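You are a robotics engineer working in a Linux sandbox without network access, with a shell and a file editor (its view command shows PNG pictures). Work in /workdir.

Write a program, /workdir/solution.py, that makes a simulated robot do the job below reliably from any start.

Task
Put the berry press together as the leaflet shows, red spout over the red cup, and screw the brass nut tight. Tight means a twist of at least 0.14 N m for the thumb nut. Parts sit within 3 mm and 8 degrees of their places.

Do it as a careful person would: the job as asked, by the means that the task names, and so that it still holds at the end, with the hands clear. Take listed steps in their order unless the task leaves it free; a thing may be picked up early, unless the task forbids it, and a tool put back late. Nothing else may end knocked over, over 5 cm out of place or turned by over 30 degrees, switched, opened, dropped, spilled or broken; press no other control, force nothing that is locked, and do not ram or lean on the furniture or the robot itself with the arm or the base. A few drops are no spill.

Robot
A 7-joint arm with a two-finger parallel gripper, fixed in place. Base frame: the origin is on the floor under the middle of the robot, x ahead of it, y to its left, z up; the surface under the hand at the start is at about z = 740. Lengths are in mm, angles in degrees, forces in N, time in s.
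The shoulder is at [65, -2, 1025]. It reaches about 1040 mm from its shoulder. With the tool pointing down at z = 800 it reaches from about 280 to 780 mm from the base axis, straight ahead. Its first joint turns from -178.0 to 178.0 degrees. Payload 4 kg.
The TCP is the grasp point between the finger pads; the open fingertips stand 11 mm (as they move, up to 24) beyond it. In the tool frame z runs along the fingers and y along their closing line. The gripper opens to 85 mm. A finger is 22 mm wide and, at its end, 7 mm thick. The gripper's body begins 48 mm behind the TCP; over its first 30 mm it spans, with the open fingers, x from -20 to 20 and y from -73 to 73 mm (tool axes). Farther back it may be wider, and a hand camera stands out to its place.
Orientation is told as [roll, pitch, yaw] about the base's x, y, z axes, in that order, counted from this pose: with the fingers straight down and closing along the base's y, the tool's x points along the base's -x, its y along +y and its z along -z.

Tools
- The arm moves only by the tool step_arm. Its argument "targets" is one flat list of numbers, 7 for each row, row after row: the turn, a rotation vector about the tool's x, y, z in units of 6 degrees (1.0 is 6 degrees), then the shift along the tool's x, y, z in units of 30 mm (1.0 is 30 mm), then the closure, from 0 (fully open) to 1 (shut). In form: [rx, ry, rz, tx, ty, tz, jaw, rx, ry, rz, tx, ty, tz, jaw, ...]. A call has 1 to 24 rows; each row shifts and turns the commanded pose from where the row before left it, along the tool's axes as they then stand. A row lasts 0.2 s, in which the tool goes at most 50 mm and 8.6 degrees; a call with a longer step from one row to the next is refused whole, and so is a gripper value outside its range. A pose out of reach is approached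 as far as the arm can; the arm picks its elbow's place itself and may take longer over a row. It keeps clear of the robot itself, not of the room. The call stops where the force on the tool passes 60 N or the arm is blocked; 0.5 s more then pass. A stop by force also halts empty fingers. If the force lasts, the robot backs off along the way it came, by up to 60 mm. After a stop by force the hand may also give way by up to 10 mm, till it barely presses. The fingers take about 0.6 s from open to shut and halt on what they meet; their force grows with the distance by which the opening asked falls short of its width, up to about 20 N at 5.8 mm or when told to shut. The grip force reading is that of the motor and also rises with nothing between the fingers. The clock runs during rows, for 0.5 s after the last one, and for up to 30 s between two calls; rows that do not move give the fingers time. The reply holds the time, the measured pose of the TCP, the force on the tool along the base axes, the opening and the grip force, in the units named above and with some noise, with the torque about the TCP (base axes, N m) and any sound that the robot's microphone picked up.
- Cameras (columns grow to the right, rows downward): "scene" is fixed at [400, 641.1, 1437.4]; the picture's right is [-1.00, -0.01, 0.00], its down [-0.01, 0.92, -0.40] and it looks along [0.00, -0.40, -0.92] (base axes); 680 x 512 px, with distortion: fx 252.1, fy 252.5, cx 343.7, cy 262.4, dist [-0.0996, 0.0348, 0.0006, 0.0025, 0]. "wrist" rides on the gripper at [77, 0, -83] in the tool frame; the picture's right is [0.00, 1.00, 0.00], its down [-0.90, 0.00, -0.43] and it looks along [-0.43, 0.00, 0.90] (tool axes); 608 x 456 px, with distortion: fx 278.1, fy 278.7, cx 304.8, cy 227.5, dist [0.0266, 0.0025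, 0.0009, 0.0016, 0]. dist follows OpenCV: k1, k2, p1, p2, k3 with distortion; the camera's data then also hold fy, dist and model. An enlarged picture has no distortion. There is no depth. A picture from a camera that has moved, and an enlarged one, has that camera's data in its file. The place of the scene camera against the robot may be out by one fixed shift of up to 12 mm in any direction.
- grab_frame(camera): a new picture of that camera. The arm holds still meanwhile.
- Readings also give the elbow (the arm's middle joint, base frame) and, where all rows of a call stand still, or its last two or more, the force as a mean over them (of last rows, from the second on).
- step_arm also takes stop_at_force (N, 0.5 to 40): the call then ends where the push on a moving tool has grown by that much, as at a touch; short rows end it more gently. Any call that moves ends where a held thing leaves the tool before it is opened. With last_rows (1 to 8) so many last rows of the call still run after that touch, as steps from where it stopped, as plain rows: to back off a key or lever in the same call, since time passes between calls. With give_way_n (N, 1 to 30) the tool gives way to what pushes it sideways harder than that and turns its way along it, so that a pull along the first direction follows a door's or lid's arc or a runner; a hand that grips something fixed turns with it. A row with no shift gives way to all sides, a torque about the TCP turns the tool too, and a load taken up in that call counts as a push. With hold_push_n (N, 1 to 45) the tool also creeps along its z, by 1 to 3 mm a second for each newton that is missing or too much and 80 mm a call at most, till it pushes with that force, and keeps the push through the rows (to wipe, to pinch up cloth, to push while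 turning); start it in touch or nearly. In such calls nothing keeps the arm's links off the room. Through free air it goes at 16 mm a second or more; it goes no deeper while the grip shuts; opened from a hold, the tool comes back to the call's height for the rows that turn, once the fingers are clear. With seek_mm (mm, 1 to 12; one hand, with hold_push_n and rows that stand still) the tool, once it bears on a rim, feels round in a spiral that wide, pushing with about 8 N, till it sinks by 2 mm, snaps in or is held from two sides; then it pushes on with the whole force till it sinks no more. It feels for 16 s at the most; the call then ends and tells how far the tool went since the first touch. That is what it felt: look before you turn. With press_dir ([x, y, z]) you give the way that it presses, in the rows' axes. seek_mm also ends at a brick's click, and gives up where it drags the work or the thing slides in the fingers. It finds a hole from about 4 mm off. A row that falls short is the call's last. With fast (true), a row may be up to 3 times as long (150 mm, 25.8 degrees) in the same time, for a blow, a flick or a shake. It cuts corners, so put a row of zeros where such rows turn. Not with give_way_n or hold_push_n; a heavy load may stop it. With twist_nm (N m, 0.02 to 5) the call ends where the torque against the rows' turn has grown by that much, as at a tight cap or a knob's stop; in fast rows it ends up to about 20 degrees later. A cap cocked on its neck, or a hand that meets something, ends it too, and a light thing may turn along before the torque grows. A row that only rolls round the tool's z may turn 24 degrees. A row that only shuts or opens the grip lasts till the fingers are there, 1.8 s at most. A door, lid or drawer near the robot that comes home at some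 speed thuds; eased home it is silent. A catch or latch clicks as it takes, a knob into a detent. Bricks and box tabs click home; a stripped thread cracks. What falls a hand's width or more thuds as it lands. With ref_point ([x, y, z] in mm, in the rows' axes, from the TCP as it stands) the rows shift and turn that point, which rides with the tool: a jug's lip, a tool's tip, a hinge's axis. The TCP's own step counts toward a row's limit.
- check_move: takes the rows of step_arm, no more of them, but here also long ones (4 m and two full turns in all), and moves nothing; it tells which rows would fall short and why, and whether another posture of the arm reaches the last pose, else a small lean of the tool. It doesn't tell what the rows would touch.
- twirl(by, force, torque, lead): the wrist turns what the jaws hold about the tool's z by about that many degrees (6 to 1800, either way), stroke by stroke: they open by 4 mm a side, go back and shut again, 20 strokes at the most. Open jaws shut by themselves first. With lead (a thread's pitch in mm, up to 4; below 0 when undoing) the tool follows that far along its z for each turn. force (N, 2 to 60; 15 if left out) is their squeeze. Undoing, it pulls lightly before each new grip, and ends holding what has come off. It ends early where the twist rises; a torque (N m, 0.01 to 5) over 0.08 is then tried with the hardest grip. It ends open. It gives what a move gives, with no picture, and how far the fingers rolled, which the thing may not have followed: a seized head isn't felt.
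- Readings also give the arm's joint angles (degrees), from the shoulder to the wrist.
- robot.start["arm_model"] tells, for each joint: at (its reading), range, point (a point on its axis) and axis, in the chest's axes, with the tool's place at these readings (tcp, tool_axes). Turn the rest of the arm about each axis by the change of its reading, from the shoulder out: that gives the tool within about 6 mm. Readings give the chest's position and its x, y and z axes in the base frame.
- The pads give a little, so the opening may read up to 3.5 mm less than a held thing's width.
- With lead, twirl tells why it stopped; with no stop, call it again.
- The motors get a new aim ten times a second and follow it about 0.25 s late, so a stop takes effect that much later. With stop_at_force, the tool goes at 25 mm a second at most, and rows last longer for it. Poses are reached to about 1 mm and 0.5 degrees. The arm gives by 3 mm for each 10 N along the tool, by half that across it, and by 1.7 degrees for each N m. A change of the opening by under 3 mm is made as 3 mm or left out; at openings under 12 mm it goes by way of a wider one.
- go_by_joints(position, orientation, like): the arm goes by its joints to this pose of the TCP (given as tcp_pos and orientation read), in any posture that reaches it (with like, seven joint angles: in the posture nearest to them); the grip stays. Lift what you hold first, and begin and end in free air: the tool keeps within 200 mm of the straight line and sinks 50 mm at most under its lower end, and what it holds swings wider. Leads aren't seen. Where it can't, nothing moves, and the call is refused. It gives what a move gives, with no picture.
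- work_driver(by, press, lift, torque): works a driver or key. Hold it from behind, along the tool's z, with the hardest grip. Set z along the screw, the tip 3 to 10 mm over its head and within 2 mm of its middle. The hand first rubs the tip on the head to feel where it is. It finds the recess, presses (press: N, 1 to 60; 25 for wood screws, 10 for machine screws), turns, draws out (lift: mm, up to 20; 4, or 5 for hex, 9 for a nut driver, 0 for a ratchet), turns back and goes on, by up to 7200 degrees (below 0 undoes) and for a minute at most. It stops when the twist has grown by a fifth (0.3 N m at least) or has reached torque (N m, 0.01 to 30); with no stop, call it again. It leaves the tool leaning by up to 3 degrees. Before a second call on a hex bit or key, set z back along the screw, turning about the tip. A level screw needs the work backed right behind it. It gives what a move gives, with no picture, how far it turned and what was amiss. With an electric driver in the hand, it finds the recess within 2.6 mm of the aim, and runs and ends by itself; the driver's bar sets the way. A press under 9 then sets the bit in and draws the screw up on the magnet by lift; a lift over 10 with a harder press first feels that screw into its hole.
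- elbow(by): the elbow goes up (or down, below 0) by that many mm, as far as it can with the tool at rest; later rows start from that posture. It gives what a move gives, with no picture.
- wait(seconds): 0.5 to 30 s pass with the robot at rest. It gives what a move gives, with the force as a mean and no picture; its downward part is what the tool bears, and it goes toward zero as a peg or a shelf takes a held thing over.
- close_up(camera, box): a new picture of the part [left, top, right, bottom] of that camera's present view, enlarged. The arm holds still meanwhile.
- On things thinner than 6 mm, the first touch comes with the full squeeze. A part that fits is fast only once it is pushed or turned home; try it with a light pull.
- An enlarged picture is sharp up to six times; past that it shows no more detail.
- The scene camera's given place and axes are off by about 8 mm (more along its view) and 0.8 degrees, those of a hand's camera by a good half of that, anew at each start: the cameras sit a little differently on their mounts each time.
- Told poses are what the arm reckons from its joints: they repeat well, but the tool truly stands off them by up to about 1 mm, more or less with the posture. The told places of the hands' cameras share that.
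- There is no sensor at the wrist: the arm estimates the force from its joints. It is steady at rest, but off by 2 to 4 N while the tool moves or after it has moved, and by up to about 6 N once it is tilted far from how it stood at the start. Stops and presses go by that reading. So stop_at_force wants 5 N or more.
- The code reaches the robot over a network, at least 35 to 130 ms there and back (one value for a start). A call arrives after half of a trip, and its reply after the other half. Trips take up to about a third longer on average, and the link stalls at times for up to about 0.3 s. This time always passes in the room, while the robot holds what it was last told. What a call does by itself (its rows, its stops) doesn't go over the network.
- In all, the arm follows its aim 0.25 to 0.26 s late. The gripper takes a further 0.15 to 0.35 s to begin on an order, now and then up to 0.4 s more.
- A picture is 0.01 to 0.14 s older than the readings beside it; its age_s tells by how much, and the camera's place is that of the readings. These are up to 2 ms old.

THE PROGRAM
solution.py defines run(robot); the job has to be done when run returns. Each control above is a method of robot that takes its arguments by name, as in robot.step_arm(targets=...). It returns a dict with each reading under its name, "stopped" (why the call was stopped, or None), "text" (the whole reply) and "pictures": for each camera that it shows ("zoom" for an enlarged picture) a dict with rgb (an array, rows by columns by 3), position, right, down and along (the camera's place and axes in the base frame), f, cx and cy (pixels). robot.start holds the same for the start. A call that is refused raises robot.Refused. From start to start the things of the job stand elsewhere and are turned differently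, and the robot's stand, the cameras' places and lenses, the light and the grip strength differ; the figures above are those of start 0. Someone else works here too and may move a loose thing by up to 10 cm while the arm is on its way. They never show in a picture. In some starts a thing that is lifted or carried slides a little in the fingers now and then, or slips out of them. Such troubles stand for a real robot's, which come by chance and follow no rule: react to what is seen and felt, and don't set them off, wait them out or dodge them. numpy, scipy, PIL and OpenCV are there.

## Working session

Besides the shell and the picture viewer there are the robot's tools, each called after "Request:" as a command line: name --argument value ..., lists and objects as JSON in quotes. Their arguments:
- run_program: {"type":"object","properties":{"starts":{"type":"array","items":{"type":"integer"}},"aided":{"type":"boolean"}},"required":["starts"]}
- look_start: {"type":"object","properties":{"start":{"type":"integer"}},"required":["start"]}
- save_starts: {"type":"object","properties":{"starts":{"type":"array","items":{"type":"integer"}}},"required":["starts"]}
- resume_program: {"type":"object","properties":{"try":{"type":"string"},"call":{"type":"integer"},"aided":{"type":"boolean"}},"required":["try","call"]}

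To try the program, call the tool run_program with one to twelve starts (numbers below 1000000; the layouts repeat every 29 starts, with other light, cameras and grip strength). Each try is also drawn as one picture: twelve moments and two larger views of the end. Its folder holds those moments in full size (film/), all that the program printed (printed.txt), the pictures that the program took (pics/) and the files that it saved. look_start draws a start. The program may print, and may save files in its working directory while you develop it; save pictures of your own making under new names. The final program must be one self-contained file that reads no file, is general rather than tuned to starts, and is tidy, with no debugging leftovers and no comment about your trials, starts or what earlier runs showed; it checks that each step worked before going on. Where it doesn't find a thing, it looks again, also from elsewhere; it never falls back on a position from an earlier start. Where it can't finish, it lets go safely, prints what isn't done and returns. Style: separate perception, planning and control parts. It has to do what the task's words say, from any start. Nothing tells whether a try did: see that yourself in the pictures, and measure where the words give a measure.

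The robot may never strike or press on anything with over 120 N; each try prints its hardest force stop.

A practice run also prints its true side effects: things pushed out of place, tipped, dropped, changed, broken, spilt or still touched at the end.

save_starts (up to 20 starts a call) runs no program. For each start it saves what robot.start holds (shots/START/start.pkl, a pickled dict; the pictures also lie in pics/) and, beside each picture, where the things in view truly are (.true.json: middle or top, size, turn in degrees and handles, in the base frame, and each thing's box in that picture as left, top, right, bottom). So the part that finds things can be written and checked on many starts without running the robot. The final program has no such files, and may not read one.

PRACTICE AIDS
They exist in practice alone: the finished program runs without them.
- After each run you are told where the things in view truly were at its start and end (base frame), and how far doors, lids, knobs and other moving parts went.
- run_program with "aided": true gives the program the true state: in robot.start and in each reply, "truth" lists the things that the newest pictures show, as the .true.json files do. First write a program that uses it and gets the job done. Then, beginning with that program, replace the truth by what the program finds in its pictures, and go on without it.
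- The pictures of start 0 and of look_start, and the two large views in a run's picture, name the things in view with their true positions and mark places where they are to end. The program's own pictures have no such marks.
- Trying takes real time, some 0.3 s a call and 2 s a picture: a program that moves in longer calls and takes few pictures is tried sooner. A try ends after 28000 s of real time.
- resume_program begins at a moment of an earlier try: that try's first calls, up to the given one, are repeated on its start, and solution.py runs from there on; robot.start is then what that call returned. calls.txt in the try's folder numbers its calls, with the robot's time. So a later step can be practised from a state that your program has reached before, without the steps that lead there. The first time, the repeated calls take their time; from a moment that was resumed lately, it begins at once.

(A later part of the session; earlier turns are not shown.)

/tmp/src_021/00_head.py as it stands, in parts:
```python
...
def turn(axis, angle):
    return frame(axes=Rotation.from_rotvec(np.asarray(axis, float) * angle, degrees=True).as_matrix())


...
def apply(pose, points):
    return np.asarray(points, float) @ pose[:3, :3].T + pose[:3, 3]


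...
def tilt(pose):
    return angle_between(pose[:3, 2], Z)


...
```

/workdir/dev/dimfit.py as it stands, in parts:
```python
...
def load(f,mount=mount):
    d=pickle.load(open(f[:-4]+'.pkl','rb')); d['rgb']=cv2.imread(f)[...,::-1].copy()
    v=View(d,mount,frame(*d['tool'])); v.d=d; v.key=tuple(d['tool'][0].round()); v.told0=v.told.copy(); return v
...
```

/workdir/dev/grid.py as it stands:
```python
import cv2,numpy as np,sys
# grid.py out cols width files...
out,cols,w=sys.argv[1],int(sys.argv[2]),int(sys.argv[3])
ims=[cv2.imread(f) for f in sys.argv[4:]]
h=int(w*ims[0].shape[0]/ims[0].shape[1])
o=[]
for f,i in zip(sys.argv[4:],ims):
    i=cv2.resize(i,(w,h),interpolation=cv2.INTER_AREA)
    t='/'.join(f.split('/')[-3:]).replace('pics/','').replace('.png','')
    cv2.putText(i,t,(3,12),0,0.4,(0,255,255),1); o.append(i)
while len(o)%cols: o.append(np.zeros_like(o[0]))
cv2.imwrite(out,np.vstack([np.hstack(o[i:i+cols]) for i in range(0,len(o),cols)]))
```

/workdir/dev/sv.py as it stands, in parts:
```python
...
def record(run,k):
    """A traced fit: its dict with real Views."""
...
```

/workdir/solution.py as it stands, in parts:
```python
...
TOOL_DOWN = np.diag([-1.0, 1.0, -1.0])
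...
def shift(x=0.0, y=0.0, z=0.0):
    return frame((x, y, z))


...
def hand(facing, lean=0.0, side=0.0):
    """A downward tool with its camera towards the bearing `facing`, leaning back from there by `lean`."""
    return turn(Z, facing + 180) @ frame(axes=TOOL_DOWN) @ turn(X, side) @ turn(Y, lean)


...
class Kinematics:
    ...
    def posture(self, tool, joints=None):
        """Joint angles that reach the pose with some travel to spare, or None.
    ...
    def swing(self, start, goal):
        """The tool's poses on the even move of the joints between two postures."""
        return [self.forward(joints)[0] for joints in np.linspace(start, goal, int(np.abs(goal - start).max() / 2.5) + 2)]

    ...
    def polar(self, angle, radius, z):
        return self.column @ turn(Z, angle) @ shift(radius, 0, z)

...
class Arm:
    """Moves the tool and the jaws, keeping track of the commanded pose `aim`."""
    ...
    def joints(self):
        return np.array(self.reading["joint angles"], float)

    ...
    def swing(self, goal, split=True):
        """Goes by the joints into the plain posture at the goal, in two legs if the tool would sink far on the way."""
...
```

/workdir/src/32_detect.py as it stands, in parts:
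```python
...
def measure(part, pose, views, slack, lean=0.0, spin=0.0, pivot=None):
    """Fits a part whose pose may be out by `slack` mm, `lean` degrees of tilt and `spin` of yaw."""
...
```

```bash
cd /workdir; ls runs | tail -12; cat runs/022_start2/log.txt | cut -c1-230 | tail -60
```

```text
021_start6
021_start7
021_start8
021_start9
022_start10
022_start2
022_start3
022_start5
022_start6
022_start7
022_start8
022_start9
[1]    go_by_joints (126 -44 79 90 44 98 137) -> (0 3 2 103 -1 44 1) (82.3 178.2) 7.6 
[10] detect foot 1 ['0.21(838 -299)', '0.19(834 -291)']
[16] detect foot 1 ['0.82(394 472)', '0.22(596 471)']
[68] mount (1.20 0.31 4.58 0.41 0.35 -0.04)
[68] detect foot 8 ['0.79(398 472)', '0.31(581 547)', '0.18(592 524)']
[68] detect drying board 8 ['0.83(479 193)', '0.43(486 -86)', '0.30(313 140)']
[68] detect pulp cup 8 ['0.85(306 379)', '0.63(109 796)', '0.59(45 872)']
[68] detect juice cup 8 ['0.65(403 147)', '0.44(108 530)', '0.26(613 465)']
[68] detect bowl 8 ['0.77(214 648)', '0.27(26 892)', '0.25(602 -67)']
[68] detect sieve 8 ['0.99(101 519)', '0.22(399 162)', '0.17(718 806)']
[68] detect auger 8 ['0.76(375 292)', '0.44(308 380)', '0.24(551 -108)']
[68] detect hopper 8 ['0.82(573 338)', '0.14(408 882)', '0.14(218 404)']
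[68] detect crank 8 ['0.79(171 390)', '0.31(553 291)', '0.29(629 -83)']
[68] detect nut 8 ['0.79(624 225)', '0.35(-139 810)', '0.34(-47 774)']
[111] o1 inspect foot s0.83 c0.88 at(398.1 471.8 741.1) tilt 0.1 moved(-0.0 -0.0 -0.6)(0.1 -0.0 0.1) err(-0.9 -0.4 0.9) ttilt 0 dyaw -0.3
[111]   REFUSED go_by_joints it found no way there; nothing moved (98 31 2 76 42 86 -111) (101 14 0 94 31 81 -111)
[111] MISHAP the arm finds no way there
[135] o2 inspect pulp cup s0.78 c0.81 at(305.8 378.0 742.0) tilt 0.3 moved(-0.3 -0.6 -2.4)(-0.3 0.0 -0.0) err(-0.2 0.0 2.0) ttilt 0 dyaw 9.0
[135] PLAN pulp cup c1.1 -42/20>-50/20 d0 S0 play10 seat(337.0 537.9 757.2)
[147] o3 pick_up pulp cup s0.85 c0.83 at(305.0 377.4 742.0) tilt 0.3 moved(-0.8 -0.6 0.0)(0.0 0.0 0.0) err(-1.0 -0.6 2.0) ttilt 0 dyaw 9.0
[149] o4 pick_up pulp cup s0.86 c0.74 at(305.5 377.7 742.0) tilt 0.3 moved(0.5 0.3 0.0)(0.0 0.0 0.0) err(-0.5 -0.2 2.0) ttilt 0 dyaw 9.0
[153]   shut 55.2
[155] o5 watch pulp cup s0.92 c0.51 at(305.3 377.7 787.3) tilt 0.9 moved(-0.4 0.1 -4.1)(0.6 -1.0 0.0) err(-1.2 -0.6 -1.7) ttilt 0 dyaw 9.1
[160] o6 watch pulp cup s0.84 c0.45 at(337.7 537.2 799.9) tilt 1.0 moved(0.1 0.2 2.2)(-1.0 0.3 0.0) err(-1.0 -0.4 -0.1) ttilt 1 dyaw 5.4
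[164] o7 watch pulp cup s0.80 c0.48 at(337.4 538.6 767.4) tilt 0.3 moved(0.0 -0.1 -0.4)(0.1 0.1 0.0) err(-1.6 0.4 0.4) ttilt 1 dyaw 5.3
[166] o8 watch pulp cup s0.81 c0.46 at(338.7 538.9 758.0) tilt 1.9 moved(2.1 1.0 0.8)(0.8 -1.7 -0.0) err(-0.1 0.2 1.0) ttilt 1 dyaw 5.4
[190] o9 inspect pulp cup s0.82 c0.78 at(336.4 537.2 756.6) tilt 0.4 moved(-0.6 -0.7 -0.7)(-0.4 -0.2 -0.0) err(-0.8 0.3 0.6) ttilt 0 dyaw 5.7
[208] o10 inspect juice cup s0.88 c1.00 at(404.2 145.1 741.3) tilt 1.0 moved(0.8 -1.7 -0.4)(0.9 0.3 0.0) err(-0.6 -0.5 1.3) ttilt 0 dyaw 123.0
[208] PLAN juice cup c2.5 98/21>27/20 d0 S0 play10 seat(459.2 405.7 757.1)
[216] o11 pick_up juice cup s0.10 c0.00 at(404.2 144.7 741.5) tilt 1.0 moved(-0.0 -0.4 0.0)(0.0 0.0 0.0) err(42.4 -63.9 1.5) ttilt 0 dyaw 122.0
[218] MISHAP it is no longer where it was
[238] o12 inspect juice cup s0.13 c0.03 at(411.5 126.9 752.8) tilt 44.8 moved(7.2 -18.2 11.3)(-45.7 21.6 94.3) err(41.5 -62.4 4.5) ttilt 0 dyaw -143.6
[283] detect juice cup 3 ['0.83(362 210)']
[300] o13 inspect juice cup s0.89 c1.00 at(362.1 208.4 741.3) tilt 1.0 moved(0.6 -2.0 0.3)(0.8 0.5 0.0) err(0.4 -0.0 1.3) ttilt 0 dyaw 122.0
[300] PLAN juice cup c1.2 56/21>27/20 d0 S0 play10 seat(459.2 405.7 757.1)
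[311] o14 pick_up juice cup s0.77 c0.99 at(362.3 208.1 741.5) tilt 1.0 moved(0.2 -0.3 0.0)(0.0 0.0 0.0) err(0.6 -0.4 1.5) ttilt 0 dyaw 122.0
[312] o15 pick_up juice cup s0.71 c0.99 at(362.2 208.0 741.5) tilt 1.0 moved(-0.2 -0.1 0.0)(0.0 0.0 0.0) err(0.4 -0.5 1.5) ttilt 0 dyaw 122.0
[316]   shut 55.5
[319] o16 watch juice cup s0.95 c1.00 at(362.9 207.2 787.7) tilt 0.9 moved(1.2 -0.4 -3.6)(0.1 -0.5 -0.0) err(-0.1 -1.3 -2.3) ttilt 0 dyaw 122.0
[325]   follow False  off(-1.2 -0.6 90.1) 0.1deg at (456 402 946) F (-1.3 1.2 0.9) w 18.9 (37 29 -3 91 -14 45 41) stopped in row 4: the held thing left the tool; the commanded pose is now the measured one ['heard: thud']
[325] MISHAP the arm stopped short: stopped in row 4: the held thing left the tool; the commanded pose is now the measured one
[326]   shut 0.0
[352] o17 inspect juice cup s0.32 c0.00 at(457.2 404.0 757.1) tilt 11.1 moved(-2.0 -1.7 0.1)(4.9 -9.9 0.1) err(-107.8 -33.5 19.6) ttilt 87 dyaw 33.4
[399] detect juice cup 3 ['0.44(565 444)', '0.25(631 473)', '0.23(473 602)']
[412] o18 inspect juice cup s0.91 c1.00 at(541.2 412.8 764.1) tilt 86.7 moved(-23.7 -31.7 40.5)(-38.0 80.7 40.6) err(-0.4 0.2 -0.3) ttilt 87 dyaw 106.4
[412] PLAN juice cup None
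[412] MISHAP there is no safe way to take hold of it
[431] o19 inspect juice cup s0.91 c1.00 at(541.2 412.7 764.5) tilt 86.6 moved(-0.1 -0.1 -1.1)(0.1 -0.1 0.2) err(-0.5 0.1 0.2) ttilt 87 dyaw 106.2
[431] PLAN juice cup None
[431] MISHAP there is no safe way to take hold of it
[448] o20 inspect juice cup s0.92 c1.00 at(541.0 412.8 764.6) tilt 86.5 moved(-0.2 0.1 -0.9)(0.1 -0.1 -0.0) err(-0.7 0.2 0.4) ttilt 87 dyaw 106.1
[448] PLAN juice cup None
[448] MISHAP there is no safe way to take hold of it
[465] o21 inspect juice cup s0.95 c1.00 at(541.3 412.7 764.9) tilt 87.3 moved(0.2 -0.0 -0.6)(-0.6 0.5 -0.1) err(-0.4 0.1 0.3) ttilt 87 dyaw 107.4
[465] PLAN juice cup None
[465] MISHAP there is no safe way to take hold of it
[481] o22 inspect juice cup s0.93 c1.00 at(541.1 412.8 764.8) tilt 86.8 moved(-0.1 0.0 -1.2)(0.4 -0.3 0.2) err(-0.6 0.2 0.4) ttilt 87 dyaw 106.5
[481] PLAN juice cup None
[481] MISHAP there is no safe way to take hold of it
```

```bash
cd /workdir; grep -n -i "nut" runs/022_start6/log.txt | cut -c1-220 | head -60; grep -h "left the tool" runs/*/log.txt | cut -c1-260
```

```text
12:[61] detect nut 8 ['0.68(530 139)', '0.28(23 775)', '0.23(-66 809)']
125:[873] o81 inspect nut s0.82 c0.92 at(528.3 143.6 740.2) tilt 21.7 moved(-1.4 5.1 0.2)(21.1 5.2 0.2) err(-0.8 -0.8 -3.0) ttilt 23 dyaw -55.8
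126:[873] PLAN nut c8.3 90/40>4/18 d0 S0 play10 seat(503.7 437.7 961.6)
127:[895] o82 pick_up nut s0.80 c0.97 at(529.4 143.6 742.6) tilt 21.7 moved(1.1 -0.0 0.0)(-0.0 -0.0 0.6) err(0.3 -0.8 -0.6) ttilt 23 dyaw -55.2
128:[897] o83 pick_up nut s0.78 c0.94 at(529.6 143.7 742.6) tilt 21.7 moved(0.2 0.1 0.0)(-0.0 -0.0 -2.8) err(0.3 -0.7 -0.6) ttilt 23 dyaw -58.0
130:[903] o84 watch nut s0.89 c0.87 at(530.3 144.2 793.6) tilt 23.5 moved(-0.3 0.4 0.7)(1.5 1.3 0.4) err(0.2 -0.5 0.3) ttilt 23 dyaw -57.5
135:[936] o85 inspect nut s0.22 c0.00 at(533.6 176.9 745.5) tilt 42.6 moved(7.4 -1.5 3.1)(14.4 21.0 7.1) err(-49.3 -9.1 3.5) ttilt 180 dyaw -158.8
136:[983] detect nut 3 ['0.75(585 180)', '0.12(441 -46)']
137:[999] o86 inspect nut s0.79 c0.95 at(586.4 180.1 733.5) tilt 1.1 moved(1.1 -0.2 -0.5)(-0.8 -0.7 0.0) err(-0.7 -0.7 -6.0) ttilt 180 dyaw -165.0
138:[999] PLAN nut c0.0 -4/9>4/8 d0 S0 play10 seat(503.7 437.7 961.6)
139:[1012] o87 pick_up nut s0.70 c0.81 at(587.7 179.9 739.8) tilt 1.1 moved(1.3 -0.2 0.0)(0.0 0.0 0.0) err(0.6 -1.0 0.3) ttilt 180 dyaw -165.0
140:[1014] o88 pick_up nut s0.72 c0.82 at(588.1 180.2 739.8) tilt 1.1 moved(0.4 0.3 0.0)(0.0 0.0 0.0) err(1.0 -0.6 0.3) ttilt 180 dyaw -165.0
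142:[1020] o89 watch nut s0.85 c0.88 at(588.0 179.8 786.3) tilt 0.8 moved(-1.0 -0.8 -4.6)(0.1 0.4 0.0) err(-0.1 -1.1 -5.2) ttilt 180 dyaw -165.0
144:[1024] o91 watch nut s0.83 c0.86 at(472.4 385.6 988.5) tilt 1.2 moved(-0.7 0.2 -0.5)(0.6 1.1 -0.0) err(-0.5 -0.5 -5.0) ttilt 179 dyaw -165.0
145:[1028] o92 watch nut s0.85 c0.84 at(504.5 437.7 974.1) tilt 0.8 moved(0.3 0.2 0.3)(0.4 -0.5 -0.0) err(0.4 -0.4 -4.4) ttilt 180 dyaw -165.4
146:[1029] o93 watch nut s0.85 c0.83 at(503.3 437.4 961.9) tilt 0.1 moved(-0.1 -0.1 0.2)(-0.4 0.1 0.0) err(0.3 -0.6 -4.6) ttilt 180 dyaw -165.3
147:[1046] o94 inspect nut s0.79 c0.84 at(502.9 436.9 948.9) tilt 4.0 moved(-0.9 -0.5 -12.7)(-1.0 3.8 -0.0) err(-0.5 -1.0 -4.6) ttilt 176 dyaw -165.3
153:[1162] PLAN nut c8.6 3/27>4/30 d0 S0 play10 seat(502.5 439.4 961.9)
154:[1178] o99 pick_up nut s0.80 c0.94 at(503.1 437.0 948.9) tilt 4.0 moved(0.2 0.1 0.0)(0.0 0.0 0.0) err(-0.3 -0.9 -4.6) ttilt 176 dyaw -165.3
155:[1180] o100 pick_up nut s0.80 c0.95 at(503.3 437.1 948.9) tilt 4.0 moved(0.2 0.1 0.0)(0.0 0.0 0.0) err(-0.0 -0.8 -4.6) ttilt 176 dyaw -165.3
157:[1185] o101 watch nut s0.81 c0.88 at(504.0 437.5 957.1) tilt 3.3 moved(0.3 -0.0 0.2)(0.9 -0.5 -0.0) err(-0.5 -0.6 -4.4) ttilt 176 dyaw -165.2
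159:[1204] o102 inspect nut s0.80 c0.84 at(503.1 436.6 949.4) tilt 3.8 moved(0.6 -2.9 -12.6)(-1.6 3.5 0.0) err(-0.4 -1.1 -4.1) ttilt 176 dyaw -164.3
160:[1204] PLAN nut c7.5 19/5>4/8 d0 S0 play10 seat(502.5 439.4 961.9)
161:[1213] o103 pick_up nut s0.73 c0.79 at(504.0 437.0 949.4) tilt 3.8 moved(0.9 0.5 0.0)(0.0 0.0 0.0) err(0.5 -0.7 -4.1) ttilt 176 dyaw -164.3
162:[1214] o104 pick_up nut s0.82 c0.77 at(504.0 436.8 949.4) tilt 3.8 moved(0.0 -0.2 0.0)(0.0 0.0 0.0) err(0.6 -0.9 -4.1) ttilt 176 dyaw -164.3
164:[1219] o105 watch nut s0.86 c0.86 at(504.9 437.4 957.9) tilt 1.3 moved(0.9 0.4 0.2)(1.2 -2.3 0.0) err(0.0 -0.5 -4.6) ttilt 178 dyaw -163.3
166:[1240] o106 inspect nut s0.78 c0.83 at(502.6 436.6 949.0) tilt 3.9 moved(0.1 -2.9 -12.9)(-0.7 4.0 0.1) err(-0.8 -1.3 -4.5) ttilt 176 dyaw -164.2
167:[1240] PLAN nut c8.1 3/27>4/30 d0 S0 play10 seat(502.5 439.4 961.9)
168:[1250] o107 pick_up nut s0.80 c0.92 at(503.0 437.0 949.0) tilt 3.9 moved(0.4 0.4 0.0)(0.0 0.0 0.0) err(-0.4 -0.9 -4.5) ttilt 176 dyaw -164.2
169:[1252] o108 pick_up nut s0.78 c0.94 at(503.1 436.9 949.0) tilt 3.9 moved(0.0 -0.1 0.0)(0.0 0.0 0.0) err(-0.3 -0.9 -4.5) ttilt 176 dyaw -164.2
171:[1256] o109 watch nut s0.82 c0.86 at(503.5 436.8 957.2) tilt 3.6 moved(0.2 0.1 0.2)(1.0 -0.2 -0.1) err(0.1 -1.2 -4.4) ttilt 176 dyaw -164.3
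173:[1275] o110 inspect nut s0.78 c0.84 at(502.9 436.6 948.2) tilt 4.0 moved(0.4 -2.9 -13.8)(-2.0 3.4 0.0) err(-0.6 -1.1 -5.3) ttilt 176 dyaw -162.3
174:[1275] PLAN nut c10.0 4/26>4/30 d0 S0 play10 seat(502.5 439.4 961.9)
175:[1286] o111 pick_up nut s0.78 c0.92 at(503.1 436.4 948.2) tilt 4.0 moved(0.2 -0.2 0.0)(0.0 0.0 0.0) err(-0.4 -1.3 -5.3) ttilt 176 dyaw -162.3
176:[1287] o112 pick_up nut s0.77 c0.93 at(503.5 436.3 948.2) tilt 4.0 moved(0.3 -0.0 0.0)(0.0 0.0 0.0) err(-0.0 -1.3 -5.3) ttilt 176 dyaw -162.3
178:[1293] o113 watch nut s0.79 c0.84 at(504.4 437.1 956.9) tilt 1.5 moved(0.7 0.6 1.6)(1.2 -2.3 0.0) err(-0.5 -0.7 -4.6) ttilt 178 dyaw -162.3
180:[1311] o114 inspect nut s0.79 c0.85 at(503.0 436.6 948.7) tilt 4.3 moved(0.5 -2.9 -13.3)(-2.2 3.7 0.0) err(-0.4 -2.0 -4.8) ttilt 176 dyaw -161.3
181:[1311] PLAN nut c9.4 4/26>4/30 d0 S0 play10 seat(502.5 439.4 961.9)
182:[1321] o115 pick_up nut s0.79 c0.92 at(503.2 436.8 948.7) tilt 4.3 moved(0.1 0.2 0.0)(0.0 0.0 0.0) err(-0.3 -1.8 -4.8) ttilt 176 dyaw -161.3
183:[1323] o116 pick_up nut s0.77 c0.92 at(503.2 436.7 948.7) tilt 4.3 moved(0.1 -0.0 0.0)(0.0 0.0 0.0) err(-0.2 -1.9 -4.8) ttilt 176 dyaw -161.3
185:[1328] o117 watch nut s0.83 c0.86 at(503.7 437.0 957.5) tilt 3.1 moved(0.4 0.2 0.6)(1.0 -0.8 -0.0) err(0.2 -0.7 -5.1) ttilt 177 dyaw -160.3
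[325]   follow False  off(-1.2 -0.6 90.1) 0.1deg at (456 402 946) F (-1.3 1.2 0.9) w 18.9 (37 29 -3 91 -14 45 41) stopped in row 4: the held thing left the tool; the commanded pose is now the measured one ['heard: thud']
[325] MISHAP the arm stopped short: stopped in row 4: the held thing left the tool; the commanded pose is now the measured one
[366]    go_by_joints (66 30 -8 120 -6 -11 10) -> (79 20 14 112 47 17 -68) (170.7 33.6) 4.5 the held thing left the tool; the commanded pose is now the measured one
[370] MISHAP the arm stopped short: the held thing left the tool; the commanded pose is now the measured one
[904]    go_by_joints (-10 48 -4 90 -39 63 135) -> (-7 43 -8 95 -38 56 126) (40.9 5.5) 1.9 the held thing left the tool; the commanded pose is now the measured one
[906] MISHAP the arm stopped short: the held thing left the tool; the commanded pose is now the measured one
[450]   follow False  off(-0.1 0.2 0.1) 0.1deg at (324 486 882) F (-0.9 0.4 0.4) w 0.0 (66 29 5 123 4 -12 -7) stopped in row 3: the held thing left the tool; the commanded pose is now the measured one []
[450] MISHAP the arm stopped short: stopped in row 3: the held thing left the tool; the commanded pose is now the measured one
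```

```bash
cd /workdir; grep -h REFUSED runs/02*/log.txt | sed 's/.*nothing moved//' | sort | uniq -c | sort -k1,1nr | head -70; ls runs/022_start5 | grep -v '^o\|^w' ; grep -m5 go_by runs/022_start5/calls.txt | cut -c1-300
```

```text
      2 
      1  (100 48 2 66 41 70 -105) (38 13 -0 104 -45 52 89)
      1  (100 9 21 107 2 25 -6) (114 4 0 107 33 57 -75)
      1  (102 8 23 107 2 25 -7) (114 4 0 107 33 57 -75)
      1  (103 9 24 107 1 26 -6) (114 4 0 107 33 57 -76)
      1  (106 8 27 108 1 24 -6) (114 4 0 107 33 57 -76)
      1  (2 57 -1 42 -19 101 -46) (12 37 -1 105 -84 84 142)
      1  (23 1 -13 101 0 78 88) (111 15 0 101 29 98 -141)
      1  (32 18 -1 80 0 82 -0) (97 22 0 92 36 94 -129)
      1  (39 15 -4 87 2 96 -8) (96 24 0 89 35 95 -129)
      1  (49 4 -4 101 0 55 -0) (106 27 0 82 40 90 -119)
      1  (52 18 0 80 0 82 5) (119 17 0 98 36 91 -129)
      1  (54 13 -1 87 0 80 -0) (123 19 0 95 34 95 -133)
      1  (54 22 0 79 0 102 -1) (112 25 0 87 38 92 -124)
      1  (55 17 -0 83 -6 90 0) (100 8 0 102 32 79 -111)
      1  (55 26 0 69 -7 81 18) (100 11 0 99 32 55 -70)
      1  (60 14 -3 88 -13 77 30) (103 3 0 103 15 60 -48)
      1  (61 18 -2 84 2 96 -6) (115 24 0 87 37 94 -127)
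      1  (61 23 -1 78 0 102 -1) (118 25 0 86 38 92 -124)
      1  (62 24 -1 72 0 96 0) (105 27 0 83 43 84 -112)
      1  (65 6 -3 98 -16 62 52) (103 15 0 85 11 84 -33)
      1  (66 6 -2 100 1 55 -0) (120 29 0 79 40 91 -118)
      1  (67 22 -1 75 -7 81 19) (114 4 0 107 33 57 -76)
      1  (68 19 -1 80 -5 93 -1) (119 14 0 94 31 81 -111)
      1  (68 27 -1 70 1 103 -1) (121 29 0 79 40 91 -118)
      1  (73 13 -5 87 1 80 -1) (145 19 0 95 34 95 -133)
      1  (73 14 0 86 5 81 -21) (108 28 0 81 42 86 -114)
      1  (73 24 1 81 -1 43 1) (103 24 0 88 48 53 -84)
      1  (74 20 -1 86 -1 42 1) (106 21 0 92 49 54 -86)
      1  (75 15 -4 87 3 96 -8) (131 21 0 92 37 92 -127)
      1  (75 20 1 78 7 77 -24) (101 32 0 75 44 84 -107)
      1  (76 5 -5 106 0 37 0) (124 40 0 60 43 92 -106)
      1  (77 16 -1 83 6 84 -25) (115 31 0 76 41 90 -115)
      1  (78 11 -3 90 11 84 -34) (120 23 0 90 38 91 -125)
      1  (78 17 1 91 -0 41 1) (115 52 0 36 44 96 -94)
      1  (80 8 -1 102 -0 38 0) (123 43 0 55 43 92 -103)
      1  (88 18 -1 81 6 84 -24) (126 32 0 75 41 90 -114)
      1  (88 22 -2 80 0 102 0) (148 24 0 88 38 92 -125)
      1  (88 22 -2 80 1 102 -0) (148 24 0 88 38 92 -125)
      1  (88 23 -2 78 1 103 -0) (147 22 0 90 39 90 -123)
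      1  (90 24 1 72 -0 84 0) (107 2 0 104 17 62 -54)
      1  (90 24 1 72 -0 84 0) (115 14 0 99 44 60 -91)
      1  (92 28 14 124 11 -12 -19) (80 21 0 91 37 41 -59)
      1  (92 28 14 124 14 -11 -22) (80 21 0 91 37 40 -59)
      1  (92 28 14 124 14 -12 -21) (80 20 0 92 39 40 -61)
      1  (93 28 16 124 15 -12 -23) (80 21 0 92 38 40 -60)
      1  (94 28 16 124 16 -12 -24) (80 21 0 91 38 41 -60)
      1  (94 8 13 107 9 25 -14) (114 4 0 107 33 57 -76)
      1  (97 30 1 78 42 86 -112) (107 2 0 104 17 62 -54)
      1  (98 31 2 76 42 86 -111) (101 14 0 94 31 81 -111)
calls.txt
film
film.png
log.txt
pics
printed.txt
solution.py
2 7.0 s go_by_joints
5 14.0 s go_by_joints
8 23.1 s go_by_joints
11 29.9 s go_by_joints
14 37.0 s go_by_joints
```

```bash
cd /workdir; cat dev/sv.py dev/p1.py dev/f4.py dev/sub.py; ls dev
```

```text
import glob,json,pickle,time,sys
for f in sorted(glob.glob('/workdir/src/[0-5]*.py')): exec(open(f).read())
CAM=frame((76.8,0,-82.5),Rotation.from_matrix(np.array([[0,1,0],[-.9028,0,-.43],[-.43,0,.9028]]).T).as_matrix())
def pic(f):
    d=json.load(open(f[:-4]+'.json')); d['rgb']=cv2.imread(f)[...,::-1].copy(); return d
def survey(s,run='017',n=9):
    mount=np.eye(4); vs=[]
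    for f in sorted(glob.glob(f'/workdir/runs/{run}_start{s}/pics/*_wrist.png'))[1:n+1]:
        v=View(pic(f),mount); v.tool=v.told@inverse(CAM); v.screens=[hand_shape(85)[0].at(v.tool)]; vs.append(v)
    return vs,mount,json.load(open(f'/workdir/runs/{run}_start{s}/truth.json'))
SHAPES={'berry press foot':foot_shape(),'pulp cup':cup_shape(CREAM),'juice cup':cup_shape(RED),'press bowl':bowl_shape(),'cone sieve':sieve_shape(),'auger':auger_shape(),'hopper':hopper_shape(),'berry press crank':crank_shape(),'thumb nut':nut_shape()}
def true_pose(t):
    return shift(t['centre'][0],t['centre'][1],t['foot_top_z'][0])@turn(Z,t['yaw'])@shift({'berry press crank':-42,'press bowl':2,'auger':-1}.get(t['name'],0))
STARTS=[0,1,2,3,4,5,6,7,8,9,11,12]
def overlay(v,items,k=1.5):
    im=cv2.resize(v.rgb[...,::-1],None,fx=k,fy=k,interpolation=cv2.INTER_CUBIC)
    for mesh,pose in items:
        p,w=visible_edges(mesh,pose,v,600)
        for u in ((v.project(apply(pose,p))+0.5)*k-0.5).round().astype(int): im[u[1]:u[1]+1,u[0]:u[0]+1]=(255,0,255)
    return im
PARTS={'berry press foot':FOOT,'drying board':BOARD,'pulp cup':PULP_CUP,'juice cup':JUICE_CUP,'press bowl':BOWL,'cone sieve':SIEVE,'auger':AUGER,'hopper':HOPPER,'berry press crank':CRANK,'thumb nut':NUT}
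MOUNTS=pickle.load(open('/workdir/dev/mounts.pkl','rb'))
ALL={p.name:p for p in (*PARTS.values(),ROD,SQUARE)}
def record(run,k):
    """A traced fit: its dict with real Views."""
    d=pickle.load(open(f'/workdir/runs/{run}/o{k:03d}.pkl','rb')); fs=[f for f in sorted(glob.glob(f'/workdir/runs/{run}/pics/*.png'),key=lambda f:int(f.split('/')[-1].split('_')[0])) if '/000_' not in f]
    d['part']=ALL[d['part']]; w=World(740); w.poses={ALL[n]:q for n,q in d['world'].items()}; vs=[]
    for i,T,op in d['views']:
        v=View(pic(fs[i-1]),d['mount'],[hand_shape(min(op+1,85))[0].at(T)]+w.meshes(d['pose'],d['part'])); v.tool=T; v.file=fs[i-1]; vs.append(v)
    d['views']=vs; d['world']=w; d['tag']=glob.glob(f'/workdir/runs/{run}/o{k:03d}_*.jpg')[0].split('_',4)[-1][:-4] if True else ''
    return d
exec(open('/workdir/dev/sv.py').read())
for s in map(int,sys.argv[1:]):
    W,C=pickle.load(open(f'/workdir/dev/world{s}.pkl','rb')); K=Kinematics(pickle.load(open(f'/workdir/shots/{s}/start.pkl','rb')))
    w=World(740); w.poses={p:shift(z=max(0,740-apply(W[p.name],p.points)[:,2].min()))@W[p.name] for p in PARTS.values()}; L=apply(inverse(w.poses[FOOT]),C); w.clutter=C[(np.abs(L[:,0])>160)|(np.abs(L[:,1])>90)]; o=[]; t0=time.time()
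    for p in PLACES:
        if p is CRANK: w.poses[SQUARE]=w.poses[AUGER]
        t=time.time(); pl=choose_plan(K,w,p,[])
        if pl is None: o.append(f'{p.name[:5]} NONE({time.time()-t:.0f}s)'); w.poses[p]=place_of(w,p); continue
        f=lambda T:f"{wrap(bearing(T[:3,0])-K.bearing(T)):.0f}/{180-tilt(T):.0f}"
        o.append(f"{p.name[:5]} c{pl.cost:.0f} {f(w.poses[p]@inverse(pl.held))}>{f(pl.seat.pose@inverse(pl.held))}"+(f" d{pl.drop}" if pl.drop else '')+(f" S{pl.seat.cost:.0f}" if pl.seat.cost>.7 else '')+(' n' if pl.grip.play<7 else ''))
        w.poses[p]=pl.seat.pose if p is not BOWL else place_of(w,p)
    print(s,round(time.time()-t0),' | '.join(o),screwing_stance(K,w,apply(w.poses[FOOT],(0,0,233)))[1],flush=True)
exec(open('/workdir/dev/sv.py').read())
import re
recs=[]
for f in sorted(glob.glob(f'/workdir/runs/{sys.argv[2]}_start*/log.txt')):
    for l in open(f):
        m=re.search(r'o(\d+) locate (.*?) s\d.*ttilt (\d+)',l)
        if m: recs.append((f.split('/')[-2],int(m.group(1)),m.group(2),int(m.group(3))))
seen={}; sel=[]
for r in recs:
    seen[r[2]]=seen.get(r[2],0)+1
    if seen[r[2]]%4==1 or r[3]>8 or r[:2]==('021_start4',2): sel.append(r)
rng=np.random.default_rng(0)
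for run,k,name,_ in sel[int(sys.argv[1])::2]:
    d=record(run,k); part,views=d['part'],d['views']
    if part is FOOT or not d['truth']: continue
    t=d['truth']; mid=np.array(t['centre'])
    if np.linalg.norm(apply(d['pose'],part.middle)-mid)>25: continue
    o=f"{run[4:]:8} {k:3} {name:10} tt{t['tilt']:3}"
    off=frame(apply(d['pose'],part.middle)+rng.normal(size=3)*3)@(turn(Y,90) if part.is_round else turn(Z,100))@frame(-part.middle)
    for g in (d['pose'],off):
        t0=time.time(); f=identify(part,g,views)
        ok=abs(tilt(f.pose)-t['tilt'])<5 and np.linalg.norm(apply(f.pose,part.middle)-mid)<5 and (part.is_round or abs(wrap(bearing(f.pose[:3,0])-t['yaw']))<5)
        o+=f" | {f.quality:.2f} {time.time()-t0:.0f}s "+('ok' if ok else f'WRONG tilt {tilt(f.pose):.0f} {(apply(f.pose,part.middle)-mid).round()}')
    print(o,flush=True)
def sub(f,a,b):
    import glob
    f=glob.glob('/workdir/src/'+f+'*')[0] if '/' not in f else '/workdir/'+f
    s=open(f).read(); assert s.count(a)==1,(f,s.count(a),a); open(f,'w').write(s.replace(a,b))
def cut(f,a,b,new):
    """replace from a up to (not including) b"""
    import glob
    f=glob.glob('/workdir/src/'+f+'*')[0]; s=open(f).read(); i=s.index(a); j=s.index(b,i) if b else len(s); open(f,'w').write(s[:i]+new+s[j:])
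a.py
ba.py
build.sh
c1.py
c2.py
c3.py
c4.py
c5.py
cols.pkl
dimfit.py
e1.py
e2.py
e3.py
e4.py
e5.py
e6.py
e7.py
f1.py
f2.py
f3.py
f4.py
f5.py
grid.py
lib0.py
lib1.py
m.py
m1.py
mount0.pkl
mounts.pkl
p1.py
p2.py
p3.py
sub.py
sv.py
trace.py
world0.pkl
world1.pkl
world11.pkl
world12.pkl
world2.pkl
world3.pkl
world4.pkl
world5.pkl
world6.pkl
world7.pkl
world8.pkl
world9.pkl
```

```bash
cd /workdir; cat > /tmp/b.py <<'E'
import json,glob,pickle,numpy as np
for s in range(15):
    T={}
    for f in glob.glob(f'/workdir/shots/{s}/pics/*.true.json'):
        d=json.load(open(f)); d=d if isinstance(d,list) else d.get('things',d)
        for t in d: T[t['name']]=t
    st=pickle.load(open(f'/workdir/shots/{s}/start.pkl','rb')); p0=np.array(st['arm_model']['point'][0])+st['chest position']
    o=[]
    for n in ['berry press foot','pulp cup','juice cup','press bowl','cone sieve','auger','hopper','berry press crank','thumb nut']:
        if n in T:
            c=np.array(T[n].get('centre',T[n].get('middle',[0,0,0])))-p0; o.append(f"{np.degrees(np.arctan2(c[1],c[0])):4.0f}/{np.hypot(*c[:2]):3.0f}")
        else: o.append('   -    ')
    print(f'{s:2}',' '.join(o),p0.round(),np.round(st['joint angles']))
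print(T.keys())
E
python /tmp/b.py
```

```text
 0   53/663   66/480   25/400   77/808   83/598   33/504   30/655   49/463   19/553 [ 60.  -0. 897.] [ 70.  20.  -6.  89.   2.  70. 104.]
 1   52/678   72/566   52/526   74/815   80/630   21/451   32/701   62/546   30/604 [ 60.   0. 896.] [ 58.  19.  -0.  80.   0.  82. 122.]
 2   54/581   57/451   23/374   76/665   85/521   43/429   33/614   68/393   22/607 [ 60.   0. 897.] [125. -45.  79.  91.  44.  97. 136.]
 3   50/647   82/544   20/437   78/741   90/633   41/395   30/684   66/478   18/535 [ 60.   0. 896.] [-45.  43. -95.  88.  43.  95. 133.]
 4   16/715   37/598    9/521   34/830   44/680   -4/438   -3/686   18/572  -14/488 [ 60.   0. 896.] [ 47.  15.  -0.  87.   0.  78. 133.]
 5   65/662   69/540   34/430   83/779   83/557   70/440   41/690   55/458   41/561 [ 60.   0. 896.] [ 80.  19.   1.  84.  -0.  76. 100.]
 6   45/624   62/699   39/478   73/797   77/575   35/430   25/671   60/471   17/491 [ 60.  -0. 896.] [ 44.  14.  -1.  80.   0.  86. 134.]
 7   54/635   81/651   51/480   75/771   84/505   23/425   32/619   67/516   21/586 [ 60.   0. 896.] [ 37.  16.  -8.  90.   2.  74. 135.]
 8   51/681   74/618   54/480   72/740   65/563   16/556   30/684   43/507   20/470 [ 60.   0. 896.] [ 25.  12. -17.  88.   4.  81. 138.]
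 9   63/551   75/450   55/390   81/678   96/673   39/385   40/551   88/485   29/462 [ 60.   0. 896.] [ 59.  18.  -2.  89.   1.  74. 118.]
10   53/568   77/388   72/467   81/641   90/471   34/310   29/580   52/426   36/393 [ 60.  -0. 897.] [ 66.  18.  -3.  87.   1.  75. 111.]
11   57/717   45/546   61/461   77/747   74/575   28/468   35/678   60/557   46/436 [ 60.   0. 896.] [80.  7. -3. 90.  0. 83. 97.]
12   66/658   79/572   55/459   81/832   87/634   33/396   40/585   66/479   72/528 [ 60.   0. 897.] [95. 23. -7. 81.  3. 77. 78.]
13   66/617   77/536   75/418   86/803   87/591   42/370   41/585   98/557   31/575 [ 60.  -0. 896.] [ 64.  19.  -2.  90.   0.  71. 114.]
14   59/587   79/525   53/403   80/715   93/545   37/342   33/576   68/461   35/468 [ 60.   0. 896.] [95. 22. -2. 81.  1. 78. 83.]
dict_keys(['berry press foot', 'pulp cup', 'juice cup', 'press bowl', 'cone sieve', 'auger', 'hopper', 'berry press crank', 'thumb nut', 'green hood', 'orange feeding bottle', 'orange screw ring'])
```

View /workdir/runs/022_start2/film.png

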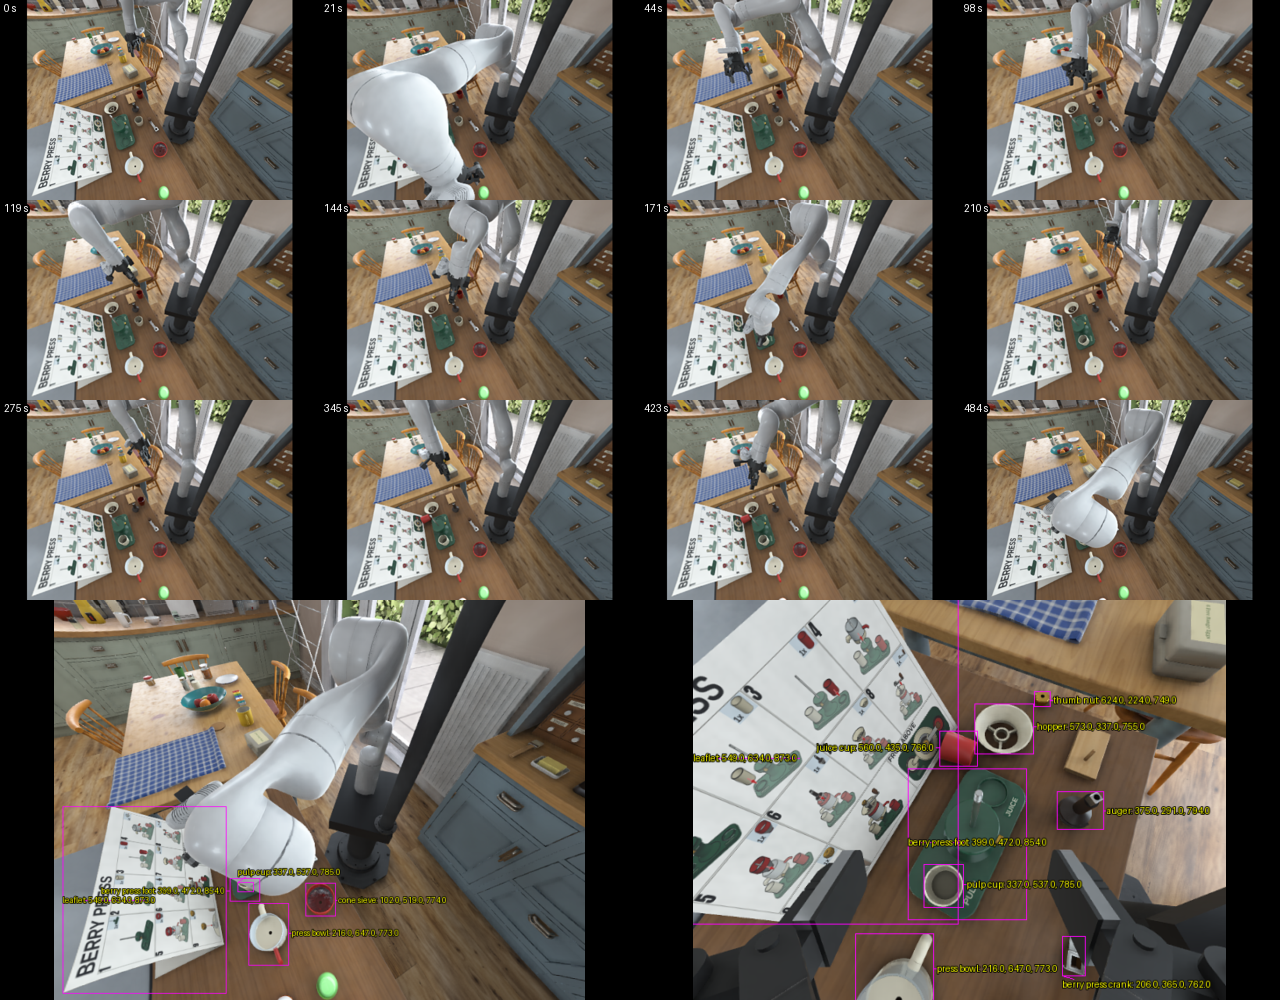

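```bash
cd /workdir; cp -r src /tmp/src_022; cat > dev/e8.py <<'E'

def run(robot):
    arm=Arm(robot); K=arm.reach
    home=K.polar(70,520,1100)@hand(0,10)
    arm.swing(home)
    for radius,lean in ((430,0),(560,0),(680,0),(700,30)):
        for b in (94,98,103,110,118):
            goal=K.polar(b,radius,1100)@hand(0,lean); o=f'r{radius} l{lean} b{b}:'
            for cap in (178,92,80):
                K.limits[0,1]=cap+15
                like=K.posture(goal)
                if like is not None and cap<178: like=K.posture(goal,like)
                if like is None: like=K.posture(goal,np.array([cap,30,-20,70,0,60,0.]))
                K.limits[0,1]=178
                if like is None: o+=' none'; continue
                ang=Rotation.from_matrix(goal[:3,:3]@TOOL_DOWN).as_euler('xyz',degrees=True)
                try:
                    arm.reading=robot.go_by_joints(position=goal[:3,3].tolist(),orientation=ang.tolist(),like=like.tolist()); arm.aim=arm.tool
                    rows=sum([r for r,_ in arm.rows([shift(z=-330)@arm.aim],45)],[])
                    t=robot.check_move(targets=rows)['text']
                    o+=f' OK{like[:3].round()}>{arm.joints[:3].round()} {t[:110]!r}'
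                    arm.swing(home); break
                except robot.Refused as e: o+=f' ref{like[:3].round()}'
            print(o)
E
cat src/*.py dev/e8.py > solution.py
```

```text
(no output)
```

Request:
run_program --starts '[13]' --aided true

```text
start 13: the program ran to its end; ended at 47 s after 39 calls; force stops 0; side effects: none; picture: runs/023_start13/film.png
truly, at the start (base frame, mm): berry press foot middle [307.0, 565.0, 854.0], turned -47.0 degrees; pulp cup middle [178.0, 523.0, 769.0], turned 60.0 degrees; juice cup middle [166.0, 404.0, 769.0], turned 121.0 degrees; press bowl middle [109.0, 801.0, 773.0], turned -138.0 degrees; cone sieve middle [87.0, 590.0, 774.0], turned 139.0 degrees; auger middle [336.0, 246.0, 794.0], turned 121.0 degrees; hopper middle [499.0, 386.0, 755.0], turned -24.0 degrees; berry press crank middle [-18.0, 551.0, 762.0], turned -58.0 degrees; thumb nut middle [554.0, 294.0, 749.0], turned 132.0 degrees; drying board middle [394.0, 291.0, 763.0], turned -20.0 degrees; leaflet middle [499.0, 686.0, 873.0], turned -48.0 degrees
truly, at the end (base frame, mm): berry press foot middle [307.0, 565.0, 854.0], turned -47.0 degrees; pulp cup middle [178.0, 523.0, 769.0], turned 60.0 degrees; juice cup middle [166.0, 404.0, 769.0], turned 121.0 degrees; press bowl middle [109.0, 801.0, 773.0], turned -138.0 degrees; cone sieve middle [87.0, 590.0, 774.0], turned 139.0 degrees; auger middle [336.0, 246.0, 794.0], turned 121.0 degrees; hopper middle [499.0, 386.0, 755.0], turned -24.0 degrees; berry press crank middle [-18.0, 551.0, 762.0], turned -58.0 degrees; thumb nut middle [554.0, 294.0, 749.0], turned 132.0 degrees; leaflet middle [499.0, 686.0, 873.0], turned -48.0 degrees; drying board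 middle [394.0, 291.0, 763.0], turned -20.0 degrees
r430 l0 b94: ref[94. 16. -0.] OK[ 85.  17. -13.]>[ 85.  16. -12.] 'every row is in reach'
r430 l0 b98: ref[98. 16. -0.] OK[ 88.  17. -15.]>[ 86.  17. -17.] 'every row is in reach'
r430 l0 b103: ref[103.  16.  -0.] ref[ 92.  17. -16.] OK[ 80.  19. -34.]>[ 80.  19. -34.] 'every row is in reach'
r430 l0 b110: ref[110.  16.  -0.] ref[ 92.  18. -26.] OK[ 80.  22. -46.]>[ 80.  21. -45.] 'every row is in reach'
r430 l0 b118: ref[118.  16.  -0.] ref[ 92.  20. -39.] none
r560 l0 b94: OK[94. 36.  0.]>[93. 36. -2.] 'every row is in reach'
r560 l0 b98: OK[98. 36.  0.]>[98. 36. -0.] 'every row is in reach'
r560 l0 b103: ref[103.  36.   0.] none none
r560 l0 b110: ref[110.  36.   0.] none none
r560 l0 b118: ref[118.  36.   0.] none none
r680 l0 b94: none none none
r680 l0 b98: none none none
r680 l0 b103: none none none
r680 l0 b110: none none none
r680 l0 b118: none none none
r700 l30 b94: OK[94. 33.  0.]>[93. 33. -2.] 'every row is in reach'
r700 l30 b98: OK[98. 33.  0.]>[98. 33.  1.] 'every row is in reach'
r700 l30 b103: ref[103.  33.   0.] none none
r700 l30 b110: ref[110.  33.   0.] none none
r700 l30 b118: ref[118.  33.   0.] none none
```

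```bash
cd /workdir; cat > dev/f6.py <<'E'
exec(open('/workdir/dev/sv.py').read())
import re
for f in sorted(glob.glob(f'/workdir/runs/022_start*/log.txt')):
    n=0
    for l in open(f):
        m=re.search(r'o(\d+) inspect (nut) s\d.*ttilt (\d+)',l)
        if not m: continue
        n+=1
        if n>5: break
        d=record(f.split('/')[-2],int(m.group(1))); part,views=d['part'],d['views']
        p=d['fit']; flip=p@shift(z=25)@turn(X,180); flip2=p@shift(z=19)@turn(X,180)
        fs=[measure(part,q,views,3,lean=4) for q in (p,flip2,flip)]
        print(f.split('/')[-2],m.group(1),'tt',m.group(3),' | '.join(f"{x.quality:.2f} t{tilt(x.pose):.0f} low{apply(x.pose,part.points)[:,2].min()-740:.1f}" for x in fs),flush=True)
E
OMP_NUM_THREADS=1 python dev/f6.py; python dev/grid.py /tmp/g.png 1 1200 runs/022_start6/o086_*.jpg runs/022_start6/o094_*.jpg
```

```text
022_start10 76 tt 0 0.79 t1 low-0.7 | 0.57 t173 low1.5 | 0.59 t172 low3.3
022_start10 84 tt 0 0.79 t1 low219.3 | 0.61 t175 low221.8 | 0.61 t173 low223.6
022_start10 85 tt 0 0.80 t1 low212.7 | 0.63 t174 low216.5 | 0.63 t175 low216.5
022_start10 86 tt 0 0.79 t1 low211.5 | 0.63 t172 low215.3 | 0.62 t172 low215.6
022_start3 74 tt 90 0.75 t84 low-2.3 | 0.62 t91 low-0.1 | 0.68 t91 low-0.5
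022_start3 82 tt 0 0.83 t2 low219.8 | 0.65 t176 low223.6 | 0.66 t176 low224.0
022_start3 83 tt 0 0.83 t0 low213.2 | 0.65 t175 low216.4 | 0.65 t175 low217.0
022_start3 84 tt 0 0.82 t2 low212.3 | 0.65 t175 low216.3 | 0.65 t173 low216.8
022_start5 98 tt 0 0.68 t6 low10.3 | 0.49 t175 low11.0 | 0.55 t171 low13.8
022_start5 106 tt 0 0.79 t1 low220.7 | 0.63 t169 low222.2 | 0.63 t169 low222.1
022_start5 107 tt 0 0.78 t2 low212.5 | 0.64 t170 low216.4 | 0.64 t168 low216.8
022_start6 81 tt 23 0.83 t23 low-2.3 | 0.58 t162 low0.7 | 0.58 t161 low1.0
022_start6 85 tt 180 0.00 t57 low-0.3 | 0.00 t140 low-0.7 | 0.00 t135 low-8.6
022_start6 86 tt 180 0.78 t1 low-6.7 | 0.71 t179 low-2.5 | 0.71 t179 low-2.9
022_start6 94 tt 176 0.76 t4 low208.4 | 0.72 t175 low211.6 | 0.72 t175 low212.0
022_start6 102 tt 176 0.77 t4 low208.6 | 0.72 t175 low212.2 | 0.72 t175 low212.2
022_start7 78 tt 0 0.81 t1 low-0.7 | 0.63 t174 low1.4 | 0.62 t175 low1.6
022_start7 86 tt 0 0.80 t3 low221.3 | 0.61 t179 low223.0 | 0.61 t174 low224.1
022_start7 87 tt 0 0.79 t3 low214.1 | 0.61 t179 low215.6 | 0.64 t171 low217.6
022_start8 85 tt 0 0.76 t0 low-1.2 | 0.61 t174 low-0.5 | 0.61 t174 low-0.5
022_start8 93 tt 0 0.82 t2 low221.3 | 0.64 t174 low223.6 | 0.63 t174 low223.6
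022_start8 94 tt 0 0.82 t2 low213.3 | 0.63 t174 low215.6 | 0.64 t174 low215.9
022_start9 78 tt 0 0.81 t1 low0.3 | 0.62 t179 low2.9 | 0.62 t172 low4.3
022_start9 86 tt 0 0.77 t1 low220.0 | 0.59 t175 low221.6 | 0.63 t174 low222.0
022_start9 87 tt 0 0.80 t3 low212.9 | 0.63 t174 low215.0 | 0.64 t175 low215.8
022_start9 88 tt 0 0.77 t1 low212.7 | 0.63 t174 low214.9 | 0.63 t174 low215.0
```

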